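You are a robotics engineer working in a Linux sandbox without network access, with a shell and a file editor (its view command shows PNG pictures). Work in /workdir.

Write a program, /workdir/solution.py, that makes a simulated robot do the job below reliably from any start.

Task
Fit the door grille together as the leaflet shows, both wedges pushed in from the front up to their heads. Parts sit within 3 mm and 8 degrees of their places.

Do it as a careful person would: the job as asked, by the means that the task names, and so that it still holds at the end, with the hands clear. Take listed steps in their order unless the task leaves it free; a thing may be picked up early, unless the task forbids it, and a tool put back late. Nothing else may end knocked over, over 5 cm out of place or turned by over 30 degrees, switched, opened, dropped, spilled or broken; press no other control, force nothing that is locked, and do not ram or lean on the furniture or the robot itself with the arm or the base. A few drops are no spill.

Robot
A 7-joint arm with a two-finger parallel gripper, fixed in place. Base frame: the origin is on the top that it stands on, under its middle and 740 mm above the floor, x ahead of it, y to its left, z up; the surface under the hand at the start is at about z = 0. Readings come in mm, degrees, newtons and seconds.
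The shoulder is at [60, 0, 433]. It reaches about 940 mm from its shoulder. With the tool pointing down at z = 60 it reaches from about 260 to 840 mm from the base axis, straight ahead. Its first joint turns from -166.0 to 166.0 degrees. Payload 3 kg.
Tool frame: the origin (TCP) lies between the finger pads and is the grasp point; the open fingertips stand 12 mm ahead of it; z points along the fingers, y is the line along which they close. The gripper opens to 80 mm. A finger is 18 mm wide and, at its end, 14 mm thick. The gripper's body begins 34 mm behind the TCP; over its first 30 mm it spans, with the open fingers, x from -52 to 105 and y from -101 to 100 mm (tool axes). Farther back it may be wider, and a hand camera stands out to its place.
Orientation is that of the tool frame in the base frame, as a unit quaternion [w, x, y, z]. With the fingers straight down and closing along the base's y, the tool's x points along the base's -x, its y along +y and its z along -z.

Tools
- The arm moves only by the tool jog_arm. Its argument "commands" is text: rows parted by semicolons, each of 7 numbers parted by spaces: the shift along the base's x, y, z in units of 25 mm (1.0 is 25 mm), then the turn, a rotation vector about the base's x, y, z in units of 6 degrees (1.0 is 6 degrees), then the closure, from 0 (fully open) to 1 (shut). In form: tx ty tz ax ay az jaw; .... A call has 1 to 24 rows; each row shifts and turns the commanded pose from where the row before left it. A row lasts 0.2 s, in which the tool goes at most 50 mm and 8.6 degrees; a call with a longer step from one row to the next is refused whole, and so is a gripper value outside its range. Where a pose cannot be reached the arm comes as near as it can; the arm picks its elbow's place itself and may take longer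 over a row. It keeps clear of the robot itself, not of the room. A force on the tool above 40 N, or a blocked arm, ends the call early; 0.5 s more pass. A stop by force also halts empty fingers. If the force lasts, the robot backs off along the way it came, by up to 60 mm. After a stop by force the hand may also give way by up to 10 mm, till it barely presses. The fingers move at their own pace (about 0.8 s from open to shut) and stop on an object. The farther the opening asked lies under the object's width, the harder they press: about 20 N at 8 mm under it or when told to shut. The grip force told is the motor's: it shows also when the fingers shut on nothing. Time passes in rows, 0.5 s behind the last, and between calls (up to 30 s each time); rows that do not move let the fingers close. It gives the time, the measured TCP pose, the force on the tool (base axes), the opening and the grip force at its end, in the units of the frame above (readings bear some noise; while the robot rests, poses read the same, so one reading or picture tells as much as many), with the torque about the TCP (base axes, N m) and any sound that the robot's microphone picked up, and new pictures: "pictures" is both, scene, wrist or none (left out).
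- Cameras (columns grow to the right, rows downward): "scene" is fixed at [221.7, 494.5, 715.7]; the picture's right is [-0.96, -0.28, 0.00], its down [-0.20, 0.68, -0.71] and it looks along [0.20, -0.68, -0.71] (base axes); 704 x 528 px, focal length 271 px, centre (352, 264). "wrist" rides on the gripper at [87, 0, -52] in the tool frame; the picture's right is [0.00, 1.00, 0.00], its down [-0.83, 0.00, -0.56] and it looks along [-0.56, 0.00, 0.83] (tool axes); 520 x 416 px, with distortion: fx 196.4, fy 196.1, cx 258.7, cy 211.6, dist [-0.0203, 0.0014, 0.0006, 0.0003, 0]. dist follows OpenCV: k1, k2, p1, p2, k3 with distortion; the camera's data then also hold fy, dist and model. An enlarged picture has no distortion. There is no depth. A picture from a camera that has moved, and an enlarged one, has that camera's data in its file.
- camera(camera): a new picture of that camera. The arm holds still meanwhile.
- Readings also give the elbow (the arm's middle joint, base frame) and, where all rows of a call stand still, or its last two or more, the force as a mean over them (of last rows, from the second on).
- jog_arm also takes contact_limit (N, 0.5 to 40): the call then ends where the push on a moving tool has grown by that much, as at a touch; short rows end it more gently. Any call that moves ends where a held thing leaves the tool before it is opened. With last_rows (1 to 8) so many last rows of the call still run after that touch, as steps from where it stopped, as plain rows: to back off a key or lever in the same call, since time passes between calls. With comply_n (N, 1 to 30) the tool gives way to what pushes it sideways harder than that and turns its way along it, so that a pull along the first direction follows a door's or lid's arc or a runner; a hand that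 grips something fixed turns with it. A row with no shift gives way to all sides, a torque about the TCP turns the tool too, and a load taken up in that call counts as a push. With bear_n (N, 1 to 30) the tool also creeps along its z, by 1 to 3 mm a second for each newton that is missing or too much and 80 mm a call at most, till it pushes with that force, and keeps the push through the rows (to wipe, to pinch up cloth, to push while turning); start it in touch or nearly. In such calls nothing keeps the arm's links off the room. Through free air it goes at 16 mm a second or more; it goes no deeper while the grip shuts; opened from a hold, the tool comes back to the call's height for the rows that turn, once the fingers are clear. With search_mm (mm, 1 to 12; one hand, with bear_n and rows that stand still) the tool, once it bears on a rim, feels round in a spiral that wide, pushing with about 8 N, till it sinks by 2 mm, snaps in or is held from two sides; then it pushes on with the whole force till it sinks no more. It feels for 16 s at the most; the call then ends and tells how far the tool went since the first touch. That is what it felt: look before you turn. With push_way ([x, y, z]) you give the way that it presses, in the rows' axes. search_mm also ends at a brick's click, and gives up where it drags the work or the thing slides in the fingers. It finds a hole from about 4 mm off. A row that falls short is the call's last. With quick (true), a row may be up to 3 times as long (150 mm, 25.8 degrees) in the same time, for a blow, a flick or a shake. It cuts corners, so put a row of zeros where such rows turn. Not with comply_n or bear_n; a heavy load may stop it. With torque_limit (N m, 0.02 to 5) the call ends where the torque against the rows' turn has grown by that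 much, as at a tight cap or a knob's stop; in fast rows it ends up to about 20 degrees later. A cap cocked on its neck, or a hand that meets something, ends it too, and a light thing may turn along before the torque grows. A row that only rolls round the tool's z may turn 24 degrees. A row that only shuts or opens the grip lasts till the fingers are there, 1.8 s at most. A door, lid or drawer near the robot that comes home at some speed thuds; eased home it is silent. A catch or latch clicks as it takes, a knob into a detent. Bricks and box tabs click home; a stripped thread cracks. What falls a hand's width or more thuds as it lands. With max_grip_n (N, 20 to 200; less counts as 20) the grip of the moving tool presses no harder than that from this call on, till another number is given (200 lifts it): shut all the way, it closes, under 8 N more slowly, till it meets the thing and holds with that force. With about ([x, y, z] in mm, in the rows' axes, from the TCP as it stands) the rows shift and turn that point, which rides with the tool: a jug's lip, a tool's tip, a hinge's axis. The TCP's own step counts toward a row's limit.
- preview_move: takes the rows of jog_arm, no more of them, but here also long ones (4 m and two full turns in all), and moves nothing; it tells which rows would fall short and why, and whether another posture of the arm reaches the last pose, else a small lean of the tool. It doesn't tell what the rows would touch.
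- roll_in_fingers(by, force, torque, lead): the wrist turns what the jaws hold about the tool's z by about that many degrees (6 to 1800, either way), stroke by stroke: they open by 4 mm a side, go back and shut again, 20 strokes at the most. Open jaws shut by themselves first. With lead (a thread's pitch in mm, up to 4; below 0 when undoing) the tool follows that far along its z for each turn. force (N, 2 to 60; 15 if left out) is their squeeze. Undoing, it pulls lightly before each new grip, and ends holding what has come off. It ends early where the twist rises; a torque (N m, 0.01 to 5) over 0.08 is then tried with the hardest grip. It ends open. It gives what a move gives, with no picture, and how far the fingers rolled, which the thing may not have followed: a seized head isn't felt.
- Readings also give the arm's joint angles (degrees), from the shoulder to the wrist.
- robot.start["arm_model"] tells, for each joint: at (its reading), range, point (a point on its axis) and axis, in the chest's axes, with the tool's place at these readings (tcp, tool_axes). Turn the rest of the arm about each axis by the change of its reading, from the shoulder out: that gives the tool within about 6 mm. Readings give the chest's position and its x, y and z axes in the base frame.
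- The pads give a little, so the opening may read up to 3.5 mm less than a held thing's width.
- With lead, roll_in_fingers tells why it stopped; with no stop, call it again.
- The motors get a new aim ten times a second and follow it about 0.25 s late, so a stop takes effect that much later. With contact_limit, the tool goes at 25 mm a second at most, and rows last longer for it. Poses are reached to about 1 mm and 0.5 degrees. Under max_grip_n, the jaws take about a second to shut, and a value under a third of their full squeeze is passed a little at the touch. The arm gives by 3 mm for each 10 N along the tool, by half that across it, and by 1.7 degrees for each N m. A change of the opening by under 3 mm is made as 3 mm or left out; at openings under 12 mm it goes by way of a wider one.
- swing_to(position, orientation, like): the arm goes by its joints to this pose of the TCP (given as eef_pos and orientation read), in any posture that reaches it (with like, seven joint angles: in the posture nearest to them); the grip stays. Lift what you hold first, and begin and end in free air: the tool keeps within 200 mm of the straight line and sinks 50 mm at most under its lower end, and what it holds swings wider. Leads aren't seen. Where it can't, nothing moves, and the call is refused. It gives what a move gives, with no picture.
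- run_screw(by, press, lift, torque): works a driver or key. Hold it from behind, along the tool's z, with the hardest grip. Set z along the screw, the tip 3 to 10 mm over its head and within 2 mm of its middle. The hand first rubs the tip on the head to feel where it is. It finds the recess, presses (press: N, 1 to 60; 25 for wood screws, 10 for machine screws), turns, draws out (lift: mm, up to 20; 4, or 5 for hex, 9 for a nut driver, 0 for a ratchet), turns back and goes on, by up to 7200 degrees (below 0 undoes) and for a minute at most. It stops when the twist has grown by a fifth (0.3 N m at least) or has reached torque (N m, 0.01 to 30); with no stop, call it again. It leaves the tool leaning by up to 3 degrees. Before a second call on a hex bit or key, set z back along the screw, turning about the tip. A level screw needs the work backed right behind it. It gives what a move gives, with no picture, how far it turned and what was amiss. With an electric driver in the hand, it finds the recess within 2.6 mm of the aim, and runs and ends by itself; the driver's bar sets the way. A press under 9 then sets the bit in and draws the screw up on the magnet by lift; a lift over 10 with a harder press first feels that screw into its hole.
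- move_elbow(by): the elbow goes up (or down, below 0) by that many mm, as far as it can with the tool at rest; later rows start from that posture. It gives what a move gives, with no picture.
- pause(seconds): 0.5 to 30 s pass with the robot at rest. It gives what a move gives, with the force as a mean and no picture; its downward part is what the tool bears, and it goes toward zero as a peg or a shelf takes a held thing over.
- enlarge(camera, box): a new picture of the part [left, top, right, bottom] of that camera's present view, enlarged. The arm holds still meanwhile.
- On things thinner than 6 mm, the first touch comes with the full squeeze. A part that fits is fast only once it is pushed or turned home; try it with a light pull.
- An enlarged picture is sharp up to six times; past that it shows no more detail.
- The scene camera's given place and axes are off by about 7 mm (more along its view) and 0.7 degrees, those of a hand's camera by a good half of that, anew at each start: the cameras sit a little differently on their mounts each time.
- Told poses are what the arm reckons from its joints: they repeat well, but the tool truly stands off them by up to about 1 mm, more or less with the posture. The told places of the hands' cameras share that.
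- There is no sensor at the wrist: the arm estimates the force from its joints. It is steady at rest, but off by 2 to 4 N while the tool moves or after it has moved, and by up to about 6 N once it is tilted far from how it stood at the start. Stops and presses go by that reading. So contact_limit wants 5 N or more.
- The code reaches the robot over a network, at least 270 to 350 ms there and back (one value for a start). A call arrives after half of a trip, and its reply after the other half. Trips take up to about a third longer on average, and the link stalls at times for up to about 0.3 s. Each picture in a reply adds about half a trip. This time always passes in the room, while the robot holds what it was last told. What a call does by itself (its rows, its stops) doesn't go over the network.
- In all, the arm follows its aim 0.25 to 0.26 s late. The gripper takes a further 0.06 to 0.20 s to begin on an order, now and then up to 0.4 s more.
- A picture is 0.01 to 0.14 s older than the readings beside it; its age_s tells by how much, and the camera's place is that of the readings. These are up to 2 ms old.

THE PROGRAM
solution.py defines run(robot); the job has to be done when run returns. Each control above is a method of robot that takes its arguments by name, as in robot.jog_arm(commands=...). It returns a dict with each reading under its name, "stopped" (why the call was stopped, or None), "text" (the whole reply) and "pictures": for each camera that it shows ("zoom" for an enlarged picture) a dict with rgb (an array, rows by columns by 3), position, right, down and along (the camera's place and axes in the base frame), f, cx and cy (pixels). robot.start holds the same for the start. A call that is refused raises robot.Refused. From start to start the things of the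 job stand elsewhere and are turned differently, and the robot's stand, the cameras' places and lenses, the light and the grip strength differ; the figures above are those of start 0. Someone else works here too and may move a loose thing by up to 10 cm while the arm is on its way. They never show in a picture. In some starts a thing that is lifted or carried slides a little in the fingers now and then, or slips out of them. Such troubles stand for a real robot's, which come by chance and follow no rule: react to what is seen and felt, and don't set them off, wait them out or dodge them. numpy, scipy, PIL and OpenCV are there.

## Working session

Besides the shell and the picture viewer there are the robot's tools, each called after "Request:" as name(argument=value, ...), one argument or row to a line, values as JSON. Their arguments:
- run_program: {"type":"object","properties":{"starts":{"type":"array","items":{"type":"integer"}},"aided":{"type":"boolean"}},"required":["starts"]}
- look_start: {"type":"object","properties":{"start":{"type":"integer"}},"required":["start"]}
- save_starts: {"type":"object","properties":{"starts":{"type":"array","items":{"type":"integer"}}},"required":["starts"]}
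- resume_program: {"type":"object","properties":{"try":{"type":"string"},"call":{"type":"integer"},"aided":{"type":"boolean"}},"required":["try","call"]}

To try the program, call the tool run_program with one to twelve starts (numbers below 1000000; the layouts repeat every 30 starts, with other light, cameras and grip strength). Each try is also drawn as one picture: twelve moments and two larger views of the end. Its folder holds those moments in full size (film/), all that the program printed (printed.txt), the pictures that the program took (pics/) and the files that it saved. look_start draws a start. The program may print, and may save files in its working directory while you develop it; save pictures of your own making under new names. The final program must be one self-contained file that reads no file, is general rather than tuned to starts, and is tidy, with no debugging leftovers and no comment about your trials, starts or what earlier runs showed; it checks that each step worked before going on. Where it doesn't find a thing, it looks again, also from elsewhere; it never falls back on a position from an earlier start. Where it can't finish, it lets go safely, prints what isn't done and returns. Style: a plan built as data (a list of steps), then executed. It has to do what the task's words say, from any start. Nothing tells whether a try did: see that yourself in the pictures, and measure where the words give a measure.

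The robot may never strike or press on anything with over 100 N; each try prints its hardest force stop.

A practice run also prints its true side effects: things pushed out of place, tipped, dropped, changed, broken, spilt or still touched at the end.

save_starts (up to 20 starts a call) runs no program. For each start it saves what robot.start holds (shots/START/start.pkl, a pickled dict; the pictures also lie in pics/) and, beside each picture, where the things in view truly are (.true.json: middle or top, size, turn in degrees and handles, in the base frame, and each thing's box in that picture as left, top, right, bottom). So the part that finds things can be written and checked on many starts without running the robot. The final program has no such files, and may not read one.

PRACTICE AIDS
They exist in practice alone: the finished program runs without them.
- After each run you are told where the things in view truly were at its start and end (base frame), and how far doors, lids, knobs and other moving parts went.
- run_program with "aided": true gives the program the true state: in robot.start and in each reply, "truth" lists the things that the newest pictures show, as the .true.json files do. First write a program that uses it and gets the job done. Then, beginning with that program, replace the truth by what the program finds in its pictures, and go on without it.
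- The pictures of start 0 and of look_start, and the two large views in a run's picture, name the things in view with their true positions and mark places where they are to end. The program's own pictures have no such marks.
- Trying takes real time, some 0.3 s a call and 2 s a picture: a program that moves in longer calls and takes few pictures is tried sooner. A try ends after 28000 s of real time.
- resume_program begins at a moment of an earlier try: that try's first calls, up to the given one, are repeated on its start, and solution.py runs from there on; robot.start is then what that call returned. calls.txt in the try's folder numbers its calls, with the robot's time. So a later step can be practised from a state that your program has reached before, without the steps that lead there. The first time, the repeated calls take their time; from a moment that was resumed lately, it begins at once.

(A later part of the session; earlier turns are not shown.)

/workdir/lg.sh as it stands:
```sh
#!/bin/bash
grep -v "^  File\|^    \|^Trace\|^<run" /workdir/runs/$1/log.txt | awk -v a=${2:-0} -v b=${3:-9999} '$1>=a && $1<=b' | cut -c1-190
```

```bash
cd /workdir && cat src/i_choose.py src/j_job.py; cat exp5.py
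```

```text
# ---------------------------------------------------------------------------
# Choosing a part, a grip and a place to set something down
# ---------------------------------------------------------------------------

@dataclass(eq=False)
class Move:
    """A part, the grip to take it with, and the pose to bring it to: its seat, or else one at a place on the table."""
    cost: float
    part: Thing
    grip: Grip
    goal: np.ndarray = None
    place: np.ndarray = None


def cheapest(moves):
    return min(filter(None, moves), key=lambda move: move.cost, default=None)


class Chooser:
    """Rates ways of taking and leaving a part among some things. Barred tool poses are left out."""

    def __init__(self, bench, things, part, barred=()):
        self.arm, self.things = bench.arm, [thing for thing in things if thing is not part]
        self.room = bench.room(self.things)
        self.part, self.kind, self.barred, self.known = part, KINDS[part.name], barred, {}

    def toll(self, way, opening, watched):
        """The toll on a way of the hand. It grips at the second pose and looks from the third at a pose watched."""
        key = (np.round(way, 2) + 0.0).tobytes(), opening
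            barred = any((apart(way[1], other) < (8, 12)).all() for other in self.barred)
            self.known[key] = math.inf if barred else self.room.toll(way, opening)
            if self.known[key] < math.inf:
                self.arm.lens.told = way[2] @ self.arm.camera
                skin = self.kind.shape.skin[::1 + len(self.kind.shape.skin) // 60, 0]
                self.known[key] += 8 * self.arm.lens.hidden(apply(watched, skin), self.things).mean()

    def at_rest(self, pose, grip):
        """The toll on taking the part from a pose on the bench, or on leaving it there."""
        tool = pose @ grip.pose
        return self.toll([shift(z=self.kind.rise) @ tool, tool, self.kind.backed(tool)], grip.opening, pose)

    def at_seat(self, seat, grip):
        poses = [seat @ shift(*offset) for offset in (Z * self.kind.drop, *self.kind.entries[::-1])]
        way = [pose @ grip.pose for pose in poses]
        return self.toll([self.kind.backed(way[0]), *way], grip.opening, poses[1])

    def can_take(self):
        return any(self.at_rest(self.part.pose, grip) < math.inf for grip in self.kind.grips)

    def to_seat(self, pose, seat):
        """The best move from a pose to a seat; None if there is none."""
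        best = Move(math.inf, self.part, None)
        goals = sorted((apart(pose, seat @ turn(Z, yaw))[1] / 120, yaw) for yaw in self.kind.turns)
        for grip in sorted(self.kind.grips, key=lambda grip: grip.cost):
            if grip.cost < best.cost and not grip.makeshift:
                taken = grip.cost + self.at_rest(pose, grip)
                for cost, yaw in goals:
                    goal = seat @ turn(Z, yaw)
                    if taken + cost < best.cost and (total := taken + cost + self.at_seat(goal, grip)) < best.cost:
                        best = Move(total, self.part, grip, goal)
        return best if best.grip else None

    def to_spot(self, spots, onward):
        """A good move to one of some (cost, place) spots, where onward tells what it costs to go on from a pose.

        A part that only leans is set down leaning, to settle by itself."""
        attitude = turn(Z, -yaw_of(self.part.pose)) @ turn(twist(self.part.pose)[3:])
        rest = Rest(self.kind.shape, 0, attitude) if attitude[2, 2] > 0.5 else self.kind.laid
        takes = [Move(grip.cost + self.at_rest(self.part.pose, grip), self.part, grip) for grip in self.kind.grips]
        moves = []
        for take in sorted(takes, key=lambda take: take.cost)[:3]:
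            if take.cost < math.inf:
                options = (replace(take, cost=take.cost + cost + toll + onward(place @ self.kind.laid.pose),
                                   goal=place @ rest.pose, place=place)
                           for cost, place in spots if (toll := self.at_rest(place @ rest.pose, take.grip)) < math.inf)
                moves += islice((move for move in options if move.cost < math.inf), 8)
        return cheapest(moves)


# ---------------------------------------------------------------------------
# The job
# ---------------------------------------------------------------------------

TRIES = 6                                   # setbacks that a step may have
MOVES = 12                                  # moves that a step may take
NUDGES = (0, 0, 1.5, -1.5, 3, -3, 4.5, -4.5)    # aims tried in turn, in the direction that the camera judges worst
SEATED = (3.0, 5.0)                         # millimetres and degrees within which a part counts as in its seat
AS_TAKEN = (0.2, 0.1, 0.02, 0.1, 0.15, 0.1)     # slack of a part in the fingers: along the pads, across them and up
SLIDING = (0.7, 0.1, 0.7, 0.1, 1, 0.1)
HOPS_IN_HAND = [shift(*way) for way in both_ways(3 * X, 3 * Z, 8 * Z)] + [turn(Y, a) for a in both_ways(8)]
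SIDES = ((90, 55), (60, 45), (120, 45), (270, 35))  # bearings and slants from which the grille is looked over


def details(thing):
    """Groups of points that are worth a picture each: the whole of a short part, the ends of a long one."""
    size = np.ptp(thing.shape.bounds, axis=0)
    cube = np.array(list(product((-1, 1), repeat=3)))
    if size.max() < 100:
        return [apply(thing.pose, thing.shape.middle + cube * (size / 2 + 14))]
    end = (size == size.max()) * (size / 2 - 12)
    return [apply(thing.pose, thing.shape.middle + sign * end + cube * 30) for sign in (1, -1)]


class Job:
    def __init__(self, robot):
        self.arm = Arm(robot)
        self.bench = Bench(self.arm)
        self.fitted = {}                    # the part that each step has put in its seat
        self.barred = []                    # tool poses that the robot would not go to
        self.move = None                    # the move under way

    def to_do(self):
        return [step for step in PLAN if step not in self.fitted]

    def seat(self, step, things):
        """A step's seat among some things."""
        return next(thing for thing in things if thing.name == step.onto.name).pose @ shift(*step.seat)

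    def foresee(self, step):
        """The things that stay where they are, as they will stand when it is a step's turn."""
        things = self.bench.without(*self.bench.loose)
        for earlier in self.to_do()[:self.to_do().index(step)]:
            things.append(Thing(earlier.kind.name, earlier.kind.shape, self.seat(earlier, things)))
        return things

    # -- choosing --

    def chooser(self, part, things=None):
        return Chooser(self.bench, self.bench.things if things is None else things, part, self.barred)

    def last_step(self, part):
        return [step for step in self.to_do() if step.kind.name == part.name][-1]

    def aside(self, part):
        """A move that sets a part down where it can be taken when its turn comes; None if there is none."""
        step = self.last_step(part)
        if step.kind.laid is None:
            return None
        things = self.foresee(step)
        later, seat = self.chooser(part, [*things, *self.bench.loose]), self.seat(step, things)
        return self.chooser(part).to_spot(self.bench.spots(part, step.kind.laid),
                                          lambda pose: move.cost if (move := later.to_seat(pose, seat)) else math.inf)

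    def make_room(self, part):
        """A move that sets aside a neighbour which keeps the hand off a part; None if there is none."""
        if self.chooser(part).can_take():
            return None
        near = [other for other in self.bench.loose if other is not part and KINDS[other.name].laid
                and np.linalg.norm(other.cloud - part.middle, axis=1).min() < 160]
        near.sort(key=lambda other: np.linalg.norm(other.middle - part.middle))
        for group in (*([other] for other in near), near):
            if self.chooser(part, self.bench.without(*group)).can_take():
                if move := next(filter(None, map(self.aside, group)), None):
                    return move
        return None

    def choose(self, step):
        """The next move for a step: one that makes way, or else the one to its seat."""
        for part in self.bench.loose:
            later = self.last_step(part)
            if later.kind is not step.kind and not self.chooser(part, self.foresee(later)).can_take():
                if move := self.aside(part) or self.make_room(part):
                    return move
        parts, seat = [part for part in self.bench.loose if part.name == step.kind.name], self.seat(step, self.bench.things)
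        if move := (cheapest(self.chooser(part).to_seat(part.pose, seat) for part in parts)
                    or cheapest(map(self.aside, parts)) or cheapest(map(self.make_room, parts))):
            return move
        raise Setback("there is no way to take it" if parts else "it is not to be found")

    # -- taking and leaving --

    @property
    def kind(self):
        return KINDS[self.move.part.name]

    @property
    def carried(self):
        """The part in the fingers, in the base frame."""
        return replace(self.bench.held, pose=self.arm.pose @ self.bench.held.pose)

    def pictures(self, thing):
        return [self.arm.view(points) for points in details(thing)]

    def grasp(self, part):
        """Comes in along the fingers and closes them on a part."""
        arm, grip = self.arm, self.move.grip
        tool = part.pose @ grip.pose
        if not arm.line(self.kind.backed(tool @ arm.lag), tool @ arm.lag, pace=5, contact_limit=10):
            self.barred.append(tool)
            arm.line(self.kind.backed(tool), pace=10)
            raise Setback("the fingers met something")
        arm.jaws(0)
        if not (EMPTY if grip.makeshift else grip.width - 4) < arm.width < grip.width + 2.5:
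            self.let_go()
            raise Setback("the fingers did not close on it")
        level = shift(*tool[:3, 3]) @ turn(Z, yaw_of(tool @ turn(Z, 90)) - 90)
        self.bench.forget(part)
        self.bench.held = Thing(part.name, part.shape, inv(grip.pose), AS_TAKEN, inv(part.pose) @ level)

    def take(self, move):
        arm, bench, part, self.move = self.arm, self.bench, move.part, move
        arm.jaws(min(arm.opening, move.grip.opening))
        bench.travel(self.kind.backed(part.pose @ move.grip.pose))
        arm.jaws(move.grip.opening)
        expected = part.pose
        if not bench.confirm(part, self.pictures(part)) or (apart(part.pose, expected) > (5, 10)).any():
            raise Setback("it is no longer where it was")
        tool = part.pose @ move.grip.pose
        lifted = shift(z=self.kind.rise) @ tool
        if not arm.reaches(self.kind.backed(tool), tool, lifted):
            self.barred.append(tool)
            raise Setback("the arm does not reach it that way")
        self.grasp(part)
        if not arm.line(lifted, pace=5, contact_limit=20):
            raise Setback("it did not come up")

    def let_go(self):
        """Opens the fingers and draws them back."""
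        self.arm.jaws(self.move.grip.opening)
        self.bench.held = None
        self.arm.line(self.kind.backed(self.arm.aim), pace=10)

    def sight(self, base=None):
        """Measures how the part sits in the fingers and, in the same pictures, the thing that takes it."""
        views, bases = self.pictures(self.carried), [base] if base else []
        part, slid = self.carried, replace(self.carried, slack=SLIDING)
        others = [thing for thing in self.bench.things if base is None or thing.name != base.name]
        if verdict(part, views, [*others, *bases]) is None:
            fit(bases, views, [*others, part], reaches=(2, 1.5, 1, 0.7, 0.5, 0.5))
            return
        fit([part, *bases], views, others)
        score = verdict(part, views, [*others, *bases]) or 0.0
        slid_score = settle(slid, views, [*others, *bases], 3, HOPS_IN_HAND)
        if max(score, slid_score) < LIKELY:
            raise Setback("it does not sit in the fingers as it should")
        if slid_score > 1.15 * score + 0.03:
            part = slid
        self.bench.held.pose = inv(self.arm.pose) @ part.pose

    def set_down(self, goal, part):
        """Brings the part in the fingers to a pose on the bench, from which it settles as the part given."""
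        arm, bench, above = self.arm, self.bench, shift(z=self.kind.rise)
        bench.travel(above @ goal @ inv(bench.held.pose))
        if not self.move.grip.makeshift:
            self.sight()
        tool = goal @ inv(bench.held.pose) @ arm.lag
        arm.line(above @ tool, shift(z=-2) @ tool, pace=2, contact_limit=8)
        self.let_go()
        bench.add_loose(part)
        if not bench.confirm(part, self.pictures(part)):
            raise Setback("it did not stay where it was set down")

    def press_home(self, step, base, in_base):
        """Takes the part in the fingers down its way in, with new aims until it has reached its seat."""
        arm, kind, lag = self.arm, step.kind, np.eye(4)

        def tool_at(offset):
            return base.pose @ in_base @ shift(*offset) @ inv(self.bench.held.pose) @ lag

        def check_at(offset):
            nonlocal lag
            if not arm.line(tool_at(offset), pace=5, contact_limit=10):
                raise Setback("it met something on its way in")
            self.sight(base)
            lag = arm.lag

        for offset in kind.entries[:-1]:
            check_at(offset)
            arm.line(tool_at(offset))
        end = Z * kind.drop if kind.drop else -4 * unit(kind.entries[-1])
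        for nudge in NUDGES:
            check_at(kind.entries[-1])
            aside = nudge * self.bench.held.pivot[:3, 0]
            arm.line(tool_at(kind.entries[-1] + aside), tool_at(end + aside), pace=2, contact_limit=kind.push)
            if arm.width < EMPTY:
                raise Setback("it has left the fingers")
            reached = twist(inv(base.pose @ in_base @ shift(z=kind.drop)) @ self.carried.pose)
            if abs(reached[:3] @ unit(kind.entries[-1])) < SEATED[0]:
                return
        raise Setback("it did not go into its seat")

    def insert(self, step):
        bench, goal = self.bench, self.move.goal
        base = replace(bench.named(step.onto.name)[0], slack=(1.5, 1.5, 0.03, 0.02, 0.02, 0.3), pivot=np.eye(4))
        in_base = inv(base.pose) @ goal
        bench.travel(goal @ shift(*step.kind.entries[0]) @ inv(bench.held.pose))
        self.press_home(step, base, in_base)
        self.let_go()
        self.fitted[step] = Thing(step.kind.name, step.kind.shape, goal)
        bench.things.append(self.fitted[step])

    # -- checking --

    def look_over(self, step, views):
        """How far out of its seat these pictures show a fitted part; None if they don't show it."""
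        part, out = self.fitted[step], unit(step.kind.entries[-1])
        slack = (*(0.2 + 2 * np.abs(out)), 0.05, 0.05, 0.05)
        trials = [replace(part, pose=part.pose @ shift(*k * out), slack=slack) for k in (0, 5, 10, 16, 24)]
        scores = [settle(trial, views, self.bench.without(part), 2) for trial in trials]
        best = np.argmax(np.multiply(scores, (1.3, 1, 1, 1, 1)))
        return twist(inv(part.pose) @ trials[best].pose)[:3] @ out if scores[best] > SURE else None

    def inspect(self, step):
        """Makes sure that a part stays in its seat, looking from other sides where there is doubt."""
        part, out = self.fitted[step], None
        for side in (None, *SIDES):
            views = [self.bench.look_at(part.corners, *side, 280)] if side else self.pictures(part)
            before, out = out, self.look_over(step, views)
            if out is not None and out < SEATED[0]:
                return
            if out is not None and before is not None:
                break
        raise Setback("it is not in its seat")

    # -- the steps --

    def recover(self, step):
        """After a setback: frees the hand, and finds what is missing."""
        arm, bench = self.arm, self.bench
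        arm.wait()
        near = arm.pose[:3, 3]
        if bench.held and arm.width < EMPTY:
            bench.held = None
        if bench.held:
            self.set_down(self.move.part.pose, self.move.part)
        bench.restock([later.kind for later in self.to_do()], near)

    def complete(self, step):
        setbacks, trouble = 0, None
        for _ in range(MOVES + TRIES):
            try:
                if trouble:
                    self.recover(step)
                    trouble = None
                move = self.choose(step)
                self.take(move)
                if move.place is None:
                    self.insert(step)
                    self.inspect(step)
                    return
                self.set_down(move.goal, self.kind.laid.thing(self.kind.name, move.place))
            except Setback as setback:
                print(f"{step.what}: {setback}")
                setbacks, trouble = setbacks + 1, setback
                if step in self.fitted:
                    return
                if setbacks > TRIES:
                    break
        raise Setback(f"the {step.what} could not be fitted")

    def run(self):
        self.bench.explore([step.kind for step in PLAN])
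        self.bench.restock([step.kind for step in self.to_do()], self.bench.base[:3, 3])
        for step in self.to_do():
            self.complete(step)


def run(robot):
    Job(robot).run()


# ---- dev wrapper ----
import pickle,time,os,traceback
np.set_printoptions(precision=1,suppress=True,linewidth=200)
LOG=[]; SHOTS=[]; TRUTH=[]; print0=print
def print(*a): note('!!',*a)
def flat(t):
    if isinstance(t,dict): return [t] if 'name' in t else [x for v in t.values() for x in flat(v)]
    return [x for v in t for x in flat(v)] if isinstance(t,(list,tuple)) else []
class Counting:
    def __init__(s,r,n=0): s.r=r; s.start=r.start; s.Refused=r.Refused; s.n=n; s.t=0; s.last=None
    def __getattr__(s,k):
        def call(**kw):
            s.n+=1
            try: rep=getattr(s.r,k)(**kw)
            except s.Refused as e: note('REFUSED',k,str(e)[:150]); raise
            s.t=rep.get('time_s',s.t); s.last=rep
            if rep.get('truth'): TRUTH[:]=flat(rep['truth'])
            if rep.get('stopped'): note('  stop:',str(rep['stopped'])[11:60],np.array(rep['ft_force']))
            if k=='preview_move' and 'fall short' in rep['text']: note('  preview:',rep['text'][:160])
            return rep
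        return call
def note(*a): LOG.append(f'{R.n} {R.t:.0f}s '+' '.join('['+' '.join(('%.1f'%v).replace('-0.0','0').replace('0.0','0') if abs(v)<10 else '%.0f'%v for v in x)+']' if isinstance(x,np.ndarray) else str(x) for x in a)); open('log.txt','a').write(LOG[-1]+'\n')
def draw(view,things,tag):
    im=np.clip(255*(view.rgb[:,:,::-1]/255.*1.2)**0.8,0,255).astype('u1').copy()
    for t,col in zip(things,((0,255,0),(255,0,255),(0,255,255))):
        P,D,r=view.contour(t,[o for o in things if o is not t],4)
        for p in view.project(apply(t.pose,P))[0]: im[int(round(p[1])),int(round(p[0]))]=col
    cv2.putText(im,tag,(5,18),0,0.55,(0,255,255),1); cv2.imwrite(f'o{R.n:03d}_{len(SHOTS):03d}.jpg',im); SHOTS.append(1)
SHAPES={k.name:k.shape for k in (*KINDS.values(),GRILLE_FRAME,LEAFLET_STAND,*HOLDERS)}; SHAPES['stand']=STAND
def save(J,name):
    b,a=J.bench,J.arm
    pickle.dump(dict(start=J.start0,n=R.n,things=[(t.name,t.pose,t.slack,t.pivot) for t in b.things],loose=[b.things.index(t) for t in b.loose],
        fitted={PLAN.index(s):b.things.index(t) for s,t in J.fitted.items()},base=b.base,planes=b.planes,bare=b.bare,mount=a.mount.pose,colour=a.mount.table_colour,
        cam=a.camera_readings,aim=a.aim,pose=a.pose,joints=a.joints,opening=a.opening,width=a.width,barred=J.barred),open(name,'wb'))
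def restore(J,W):
    b,a=J.bench,J.arm; b.things=[Thing(n,SHAPES[n],p,s,v) for n,p,s,v in W['things']]; b.loose=[b.things[i] for i in W['loose']]
    J.fitted={PLAN[k]:b.things[i] for k,i in W['fitted'].items()}; b.base,b.planes,b.bare=W['base'],W['planes'],W['bare']; b.cells[:,2]=b.base[2,3]
    a.mount.pose,a.mount.table_colour,a.camera_readings,a.aim,a.pose,a.joints,a.opening,a.width,J.barred=(W[k] for k in 'mount colour cam aim pose joints opening width barred'.split())
def instrument(J):
    b,a=J.bench,J.arm; V=[]
    def wrap(o,name,f):
        g=getattr(o,name); setattr(o,name,lambda *x,**k:f(g,*x,**k))
    def view(g,*x):
        V.append(g(*x)); VIEWS.append((R.n,a.pose,a.width,a.joints)); return V[-1]
    def confirm(g,part,views):
        p=part.pose; r=g(part,views); note(' confirm',part.name,r,'%.2f'%(verdict(part,views,b.without(part)) or 0),twist(inv(p)@part.pose),*tru(part))
        for v in views: draw(v,[part],'confirm')
        return r
    def take(g,m):
        note('TAKE',m.part.name,m.part.middle.round(),'cost %.1f tilt %.0f'%(m.cost,angle((m.part.pose@m.grip.pose)[:3,2],-Z)),'makeshift'*m.grip.makeshift,*(('to',m.place[:2,3]) if m.place is not None else ())); g(m); note(' width',a.width)
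    def tru(p):
        c=[t for t in TRUTH if t['name']==p.name]
        if not c: return ()
        t=min(c,key=lambda t:np.linalg.norm(t['centre']-p.middle)); return ('TRUE',t['centre']-p.middle,'tilt %d/%d'%(t['tilt'],angle(p.pose[:3,2],Z)))
    def settle_(t,*x,**k):
        r=settle0(t,*x,**k); LAST[:]=[t,r]; return r
    settle0=settle; LAST=[None,0]; globals()['settle']=settle_
    def sight(g,base=None):
        n=len(V); h=b.held; before=h.pose; LAST[0]=None
        try: return g(base)
        finally:
            part=replace(h,pose=a.pose@h.pose); G=b.named(base.name)[0].pose if base else None
            free=twist(inv(a.pose@before@h.pivot)@LAST[0].pose@h.pivot)[[0,2,4]] if LAST[0] else '-'
            note(' sight %.2f'%(verdict(part,V[n:],b.things) or 0),'free %.2f'%LAST[1],free,'hand',twist(inv(h.pivot)@J.move.grip.pose@h.pose@h.pivot)[[0,1,2,4]],*(('base',twist(inv(G)@base.pose)[[0,1,5]]) if base else ()),*tru(part))
            for v in V[n:]: draw(v,[part]+([base] if base else []),'sight')
    def press(g,step,base,in_base):
        try: g(step,base,in_base)
        finally:
            if b.held: note(' pressed',twist(inv(base.pose@in_base)@J.carried.pose),'F',a.force)
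    def look_over(g,step,views):
        r=g(step,views); p=J.fitted[step]; note(' look_over',r and round(r,1),'%.2f'%(verdict(p,views,b.without(p)) or 0),*tru(p))
        for v in views: draw(v,[p],'over')
        return r
    wrap(J,'press_home',press); wrap(J,'look_over',look_over)
    def complete(g,step):
        save(J,f'state{PLAN.index(step):02d}.pkl'); note('STEP',step.what); return g(step)
    def find(g,wanted,*x,**k):
        r=g(wanted,*x,**k)
        if wanted and J.move: note(' find',[w.name[:6] for w in wanted],[(t.name[:6],t.middle.round()) for t in r])
        return r
    wrap(a,'view',view); wrap(b,'confirm',confirm); wrap(J,'take',take); wrap(J,'sight',sight); wrap(J,'complete',complete); wrap(b,'find',find)
def run(robot):
    global R,VIEWS; VIEWS=[]
    W=pickle.loads(RESUME) if RESUME else None
    R=Counting(robot,W['n'] if W else 0)
    if W: R.start=W['start']
    J=Job(R); J.start0={k:v for k,v in R.start.items() if k!='truth'}
    if W: restore(J,W); J.bench.explore=lambda *a:None
    instrument(J)
    try: J.run()
    except Exception as e: note('EXC',repr(e)); print0(LOG[-1]); open('log.txt','a').write(traceback.format_exc())
    save(J,'state_end.pkl'); pickle.dump(VIEWS,open('views.pkl','wb'))
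    print0(sum('!!' in l for l in LOG),'setbacks',len(J.fitted),'fitted; t',R.t,'cpu',round(time.process_time()))
```

```bash
cd /workdir && cat d31.py; ls runs | tail -8; ls runs/023_start0 | head -60; ls *.py; cat ov.py
```

```text
from dev import *
from scipy.optimize import least_squares
def load_run(d):
    W=pickle.load(open(d+'/state_end.pkl','rb')); V=pickle.load(open(d+'/views.pkl','rb')); m=Mount((1,)*6,W['mount'],W['colour']); out=[]
    fs=[f for f in sorted(glob.glob(d+'/pics/*.png')) if '000_' not in f]
    for f in fs:
        v=View(load(f),m); cam=untwist(np.median(W['cam'],0)); v.tool=v.told@inv(cam); v.name=os.path.basename(f)
        k=min(range(len(V)),key=lambda i:np.abs(V[i][1]-v.tool).sum()+1e-4*abs(V[i][0]-int(v.name[:3]))); v.width=V[k][2]; v.n=V[k][0]; out.append(v)
    return W,m,out
def segs(w,p):
    y0,y1,y2,zb,zt=p; P=[];D=[];K=[]
    for k in (1,-1):
        for j,(a,b) in enumerate((((8.75,3,zt),(8.75,12,zt)),((8.75,y0,10),(8.75,y1,zb+1.5)),((7,y1,zb),(-7,y2,zb)),((-8.75,2,zb),(-8.75,9,zb)))):
            a,b=(np.array([q[0],k*(w/2+q[1]),q[2]]) for q in (a,b)); P+=list(np.linspace(a,b,8)); D+=[unit(b-a)]*8; K+=[j]*8
    return np.array(P),np.array(D),np.array(K)
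if __name__=='__main__':
    W,m,views=load_run('runs/023_start0'); M0=m.pose; print(twist(M0))
    x=np.r_[0,0,0,10.5,10.5,10.5,-6.5]
    def setm(x): m.pose=M0@shift(*x[:3])
    for reach in (2.5,2,1.5,1,.7,.5,.5):
        setm(x); obs=[]
        for v in views:
            P,D,K=segs(v.width/1,[*x[3:],12]); px,nr=v.across(apply(v.tool,P),D@v.tool[:3,:3].T); ok=v.shows(px)
            if ok.sum()<20: continue
            s=v.f[0]/100; off,st=v.nearest_edges(px[ok],nr[ok],max(reach*s,1.5)); obs.append((v,ok,px[ok]+nr[ok]*off[:,None],nr[ok],st,s,K[ok]))
        def res(x):
            setm(x); return np.concatenate([((v.project(apply(v.tool,segs(v.width,[*x[3:],12])[0][ok]))[0]-t)*n).sum(1)/s*st for v,ok,t,n,st,s,_ in obs])
        x=least_squares(res,x,loss='cauchy',f_scale=reach/3).x; r=res(x); K=np.concatenate([o[6] for o in obs]); print(reach,x,len(obs),[round(float(np.median(abs(r[K==j]))),2) for j in range(4)])
    ims=[]
    for v,*_ in [o for o in obs if o[5]>4][::4][:6]:
        im=np.ascontiguousarray(v.rgb[:,:,::-1])
        for p in v.project(apply(v.tool,segs(v.width,[*x[3:],12])[0]))[0]: cv2.circle(im,tuple(p.round().astype(int)),1,(0,255,0),-1)
        ims.append(cv2.resize(label(im,v.width),None,fx=.8,fy=.8))
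    tile(ims,3)
016_start10
017_start10
018_start10
019_start10
020_start10
021_start10
022_start10
023_start0
calls.txt
film
film.png
log.txt
o030_000.jpg
o033_001.jpg
o036_002.jpg
o038_003.jpg
o043_004.jpg
o043_005.jpg
o052_006.jpg
o052_007.jpg
o057_008.jpg
o057_009.jpg
o062_010.jpg
o062_011.jpg
o072_012.jpg
o072_013.jpg
o076_014.jpg
o076_015.jpg
o081_016.jpg
o081_017.jpg
o084_018.jpg
o084_019.jpg
o094_020.jpg
o094_021.jpg
o098_022.jpg
o098_023.jpg
o103_024.jpg
o103_025.jpg
o107_026.jpg
o107_027.jpg
o117_028.jpg
o117_029.jpg
o121_030.jpg
o121_031.jpg
o126_032.jpg
o126_033.jpg
o132_034.jpg
o132_035.jpg
o136_036.jpg
o136_037.jpg
o140_038.jpg
o140_039.jpg
o144_040.jpg
o144_041.jpg
o148_042.jpg
o148_043.jpg
o152_044.jpg
o152_045.jpg
o162_046.jpg
o162_047.jpg
o166_048.jpg
o166_049.jpg
pics
printed.txt
solution.py
state00.pkl
state01.pkl
state02.pkl
cal1.py
cal2.py
col.py
colstat.py
d1.py
d10.py
d11.py
d12.py
d13.py
d14.py
d15.py
d16.py
d17.py
d18.py
d19.py
d2.py
d20.py
d21.py
d22.py
d23.py
d24.py
d25.py
d26.py
d27.py
d28.py
d29.py
d3.py
d30.py
d31.py
d32.py
d4.py
d5.py
d6.py
d7.py
d8.py
d9.py
dev.py
dims.py
ed.py
exp1.py
exp2.py
exp3.py
exp4.py
exp5.py
lib0.py
mont.py
ortho.py
ov.py
p1.py
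resume_.py
solution.py
sv.py
tile.py
tr.py
import sys,glob,cv2
from ortho import tile
d,a,b=sys.argv[1],int(sys.argv[2]),int(sys.argv[3]); sc=float(sys.argv[4]) if len(sys.argv)>4 else 1
fs=[f for f in sorted(glob.glob(d+'/o*.jpg')) if a<=int(f.split('/')[-1][1:].split('_')[0])<=b]
ims=[]
for f in fs:
    im=cv2.resize(cv2.imread(f),None,fx=sc,fy=sc,interpolation=cv2.INTER_AREA); cv2.putText(im,f.split('/')[-1][1:-4],(5,im.shape[0]-8),0,0.5,(0,255,255),1); ims.append(im)
tile(ims,min(len(ims),int(3/sc) if len(ims)!=4 else 2 if sc==1 else 4)); print(len(fs))
```

View /workdir/start0/pics/000_wrist.png

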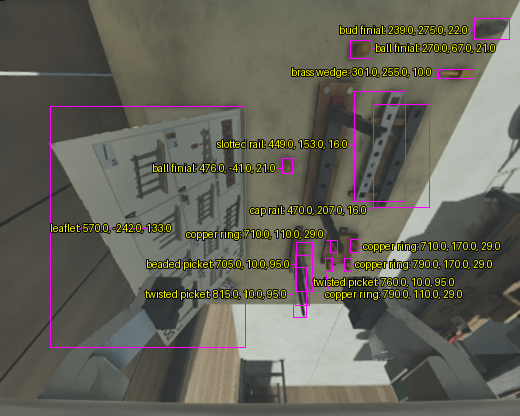

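```bash
cd /workdir && ./lg.sh 023_start0 | tail -42; tail -25 runs/023_start0/calls.txt | cut -c1-260; cat dev.py | head -40
```

```text
94 227s  sight 0.45 free 0.51 [0.3 1.4 -0.1] hand [0.7 0 0 -0.2] base [0 0.6 0] TRUE [0 -0.6 0.9] tilt 0/0
98 234s  sight 0.41 free 0.42 [-0.7 1.3 0] hand [1.0 -0.1 0 0] base [0.5 1.0 0] TRUE [0.5 0.3 0.5] tilt 0/0
99 240s   stop: row 17: the force on the tool changed by as much  [1.2 0.8 1.0]
99 240s  pressed [-0.4 -0.3 -0.3 0.2 0.1 0.1] F [1.2 0.8 1.0]
103 243s  look_over 1.8 0.40 TRUE [-1.2 -1.1 0.5] tilt 0/0
103 243s STEP beaded picket
103 243s TAKE beaded picket [706 11 95] cost 0.9 tilt 0 
107 251s  confirm beaded picket True 0.58 [0.2 0.7 0 0.1 0.4 0] TRUE [-0.4 -0.3 0.4] tilt 0/0
111 260s  width 9.7
117 269s  sight 0.63 free 0.66 [-0.8 1.8 -0.7] hand [0.7 0 0 -0.3] base [0.2 0.4 0.1] TRUE [0.3 -0.2 0] tilt 1/0
121 276s  sight 0.64 free 0.67 [-2.0 2.5 -0.5] hand [0.8 -0.1 0 -0.2] base [0.8 0.6 0.1] TRUE [0.7 -0.2 0.5] tilt 0/0
122 282s   stop: row 17: the force on the tool changed by as much  [0.4 -0.7 2.6]
122 282s  pressed [-0.8 0 0 0.1 0.1 0.1] F [0.4 -0.7 2.6]
126 286s  look_over 3.0 0.35 TRUE [-1.2 -1.0 0.4] tilt 0/0
126 286s STEP slotted rail
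126 286s TAKE slotted rail [470 287 4.0] cost 2.8 tilt 10 
132 299s  confirm slotted rail True 0.73 [-8.5 -0.2 0 0 0 0] TRUE [7.0 -0.4 0.4] tilt 0/0
132 299s !! slotted rail: it is no longer where it was
133 303s TAKE slotted rail [462 286 4.0] cost 2.8 tilt 10 
136 306s  confirm slotted rail True 0.64 [-8.4 -0.1 0 0 0.3 0] TRUE [15 -0.3 0.4] tilt 0/0
136 306s !! slotted rail: it is no longer where it was
137 309s TAKE slotted rail [454 286 4.0] cost 2.8 tilt 10 
140 312s  confirm slotted rail True 0.53 [-6.3 0.1 0 0 -0.3 0] TRUE [22 -0.5 0.4] tilt 0/0
140 312s !! slotted rail: it is no longer where it was
141 316s TAKE slotted rail [447 286 4.0] cost 2.8 tilt 10 
144 319s  confirm slotted rail True 0.40 [-7.5 0.1 0 0 -0.3 0] TRUE [29 -0.5 0.4] tilt 0/0
144 319s !! slotted rail: it is no longer where it was
145 323s TAKE slotted rail [440 287 4.0] cost 2.8 tilt 10 
148 325s  confirm slotted rail True 0.34 [-6.1 -0.1 0 0 0.5 0] TRUE [35 -0.5 0.5] tilt 0/0
148 325s !! slotted rail: it is no longer where it was
149 329s TAKE slotted rail [434 286 4.0] cost 2.9 tilt 10 
152 332s  confirm slotted rail True 0.26 [-4.7 -0.1 0 0 -0.1 0] TRUE [40 -0.4 0.5] tilt 0/0
156 340s  width 23.9
162 348s  sight 0.36 free 0.36 [1.4 1.5 -0.7] hand [1.4 0.6 1.5 -0.7] base [0 0 0] TRUE [34 -0.9 -10] tilt 11/0
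163 352s   stop: row 1: the held thing left the tool; the commande [-0.5 0.4 0.9]
166 353s  sight 0.35 free 0.35 [3.6 2.9 -8.5] hand [5.0 0.5 4.4 -9.2] base [0 0 0] TRUE [85 -64 -204] tilt 0/9
167 359s   stop: row 16: the force on the tool changed by as much  [0.7 -0.2 2.2]
167 359s  pressed [1.3 -0.3 74 -0.1 0.1 -0.1] F [0.7 -0.2 2.2]
167 359s !! slotted rail: it has left the fingers
171 368s  find ['slotte'] [('slotte', array([661., -19.,   4.]))]
171 368s !! slotted rail: there is no way to take it
171 368s EXC Setback('the slotted rail could not be fitted')
147 325.8 s enlarge
148 326.3 s enlarge
149 329.3 s pause
150 332.0 s jog_arm
151 332.4 s enlarge
152 332.9 s enlarge
153 333.8 s preview_move
154 337.6 s jog_arm
155 338.9 s jog_arm
156 340.5 s jog_arm
157 343.9 s jog_arm
158 346.0 s swing_to
159 347.2 s jog_arm
160 348.3 s jog_arm
161 348.7 s enlarge
162 349.3 s camera
163 351.6 s jog_arm
164 353.2 s jog_arm
165 353.6 s enlarge
166 354.1 s camera
167 359.3 s jog_arm
168 361.6 s pause
169 364.5 s jog_arm
170 367.7 s swing_to
171 368.1 s enlarge
import json,glob,sys,pickle,time,os
for _f in sorted(glob.glob('/workdir/src/*.py')): exec(compile(open(_f).read(),_f,'exec'))
from ortho import load,tile,ortho
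np.set_printoptions(precision=2,suppress=True,linewidth=180)
def overlay(view,things,gain=1.5,sc=1,spacing=3,others=(),col=(0,255,0)):
    im=np.clip(255*(view.rgb[:,:,::-1]/255.*gain)**0.8,0,255).astype('u1')
    im=cv2.resize(im,None,fx=sc,fy=sc,interpolation=cv2.INTER_CUBIC)
    for t in things:
        P,D,r=view.contour(t,[o for o in (*things,*others) if o is not t],spacing/sc)
        px=(view.project(apply(t.pose,P))[0]+0.5)*sc-0.5
        for p in px: im[int(round(p[1])),int(round(p[0]))]=col
    return im
def label(im,s):
    cv2.putText(im,str(s),(5,18),0,0.55,(0,255,255),1); return im
SH={'twisted picket':TWISTED,'beaded picket':BEADED,'slotted rail':SLOTTED,'cap rail':CAP,'copper ring':RING,'brass wedge':WEDGE,'ball finial':BALL,'bud finial':BUD,'leaflet':LEAFLET}
def truth(s):
    T=json.load(open(f'/workdir/shots/{s%30}/pics/000_scene.true.json'))['things']
    out=[]
    for t in T:
        if t['name'] in SH:
            sh=SH[t['name']]; p=shift(*t['centre'][:2],t['centre'][2]-sh.bounds[1,2]/2)@turn(Z,t['yaw'])
            if t['name']=='slotted rail' and t['tilt']>20: p=shift(*t['centre'])@turn(Z,t['yaw'])@turn(X,-t['tilt'])@shift(z=-4)
            out.append(Thing(t['name'],sh,p))
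    b=[t for t in out if t.name=='beaded picket'][0]; F=shift(z=-8)@b.pose@shift(235,-35)
    if not any(t.name=='leaflet' for t in out): out.append(Thing('leaflet',LEAFLET,F@shift(-100,287)))
    return [Thing('frame',FRAME,F),Thing('rack',RACK,F@shift(-290,35)),Thing('tray',TRAY,F@shift(-280,-95)),Thing('rest',REST,F@shift(0,-131))]+out
DATA={int(d.split('start')[1]):d for d in glob.glob('/workdir/runs/01[12]_start*')}
def views_of(s,mount):
    d=DATA[s]; log,F=pickle.load(open(d+'/log.pkl','rb')); out=[]
    for f in sorted(glob.glob(d+'/pics/*.png')):
        if '000_' in f: continue
        v=View(load(f),mount); v.name=os.path.basename(f)[:-4]
        k=min(range(len(log)),key=lambda i:np.abs(log[i][1]-v.told).sum()+1e-6*i)
        v.tool=log[k][0]; v.width=log[k][3]; v.hand=[Thing('hand',hand_shape(v.width),v.tool)]; out.append(v)
    return out
```

```bash
cd /workdir && python ov.py runs/023_start0 132 136 1
```

```text
4
```

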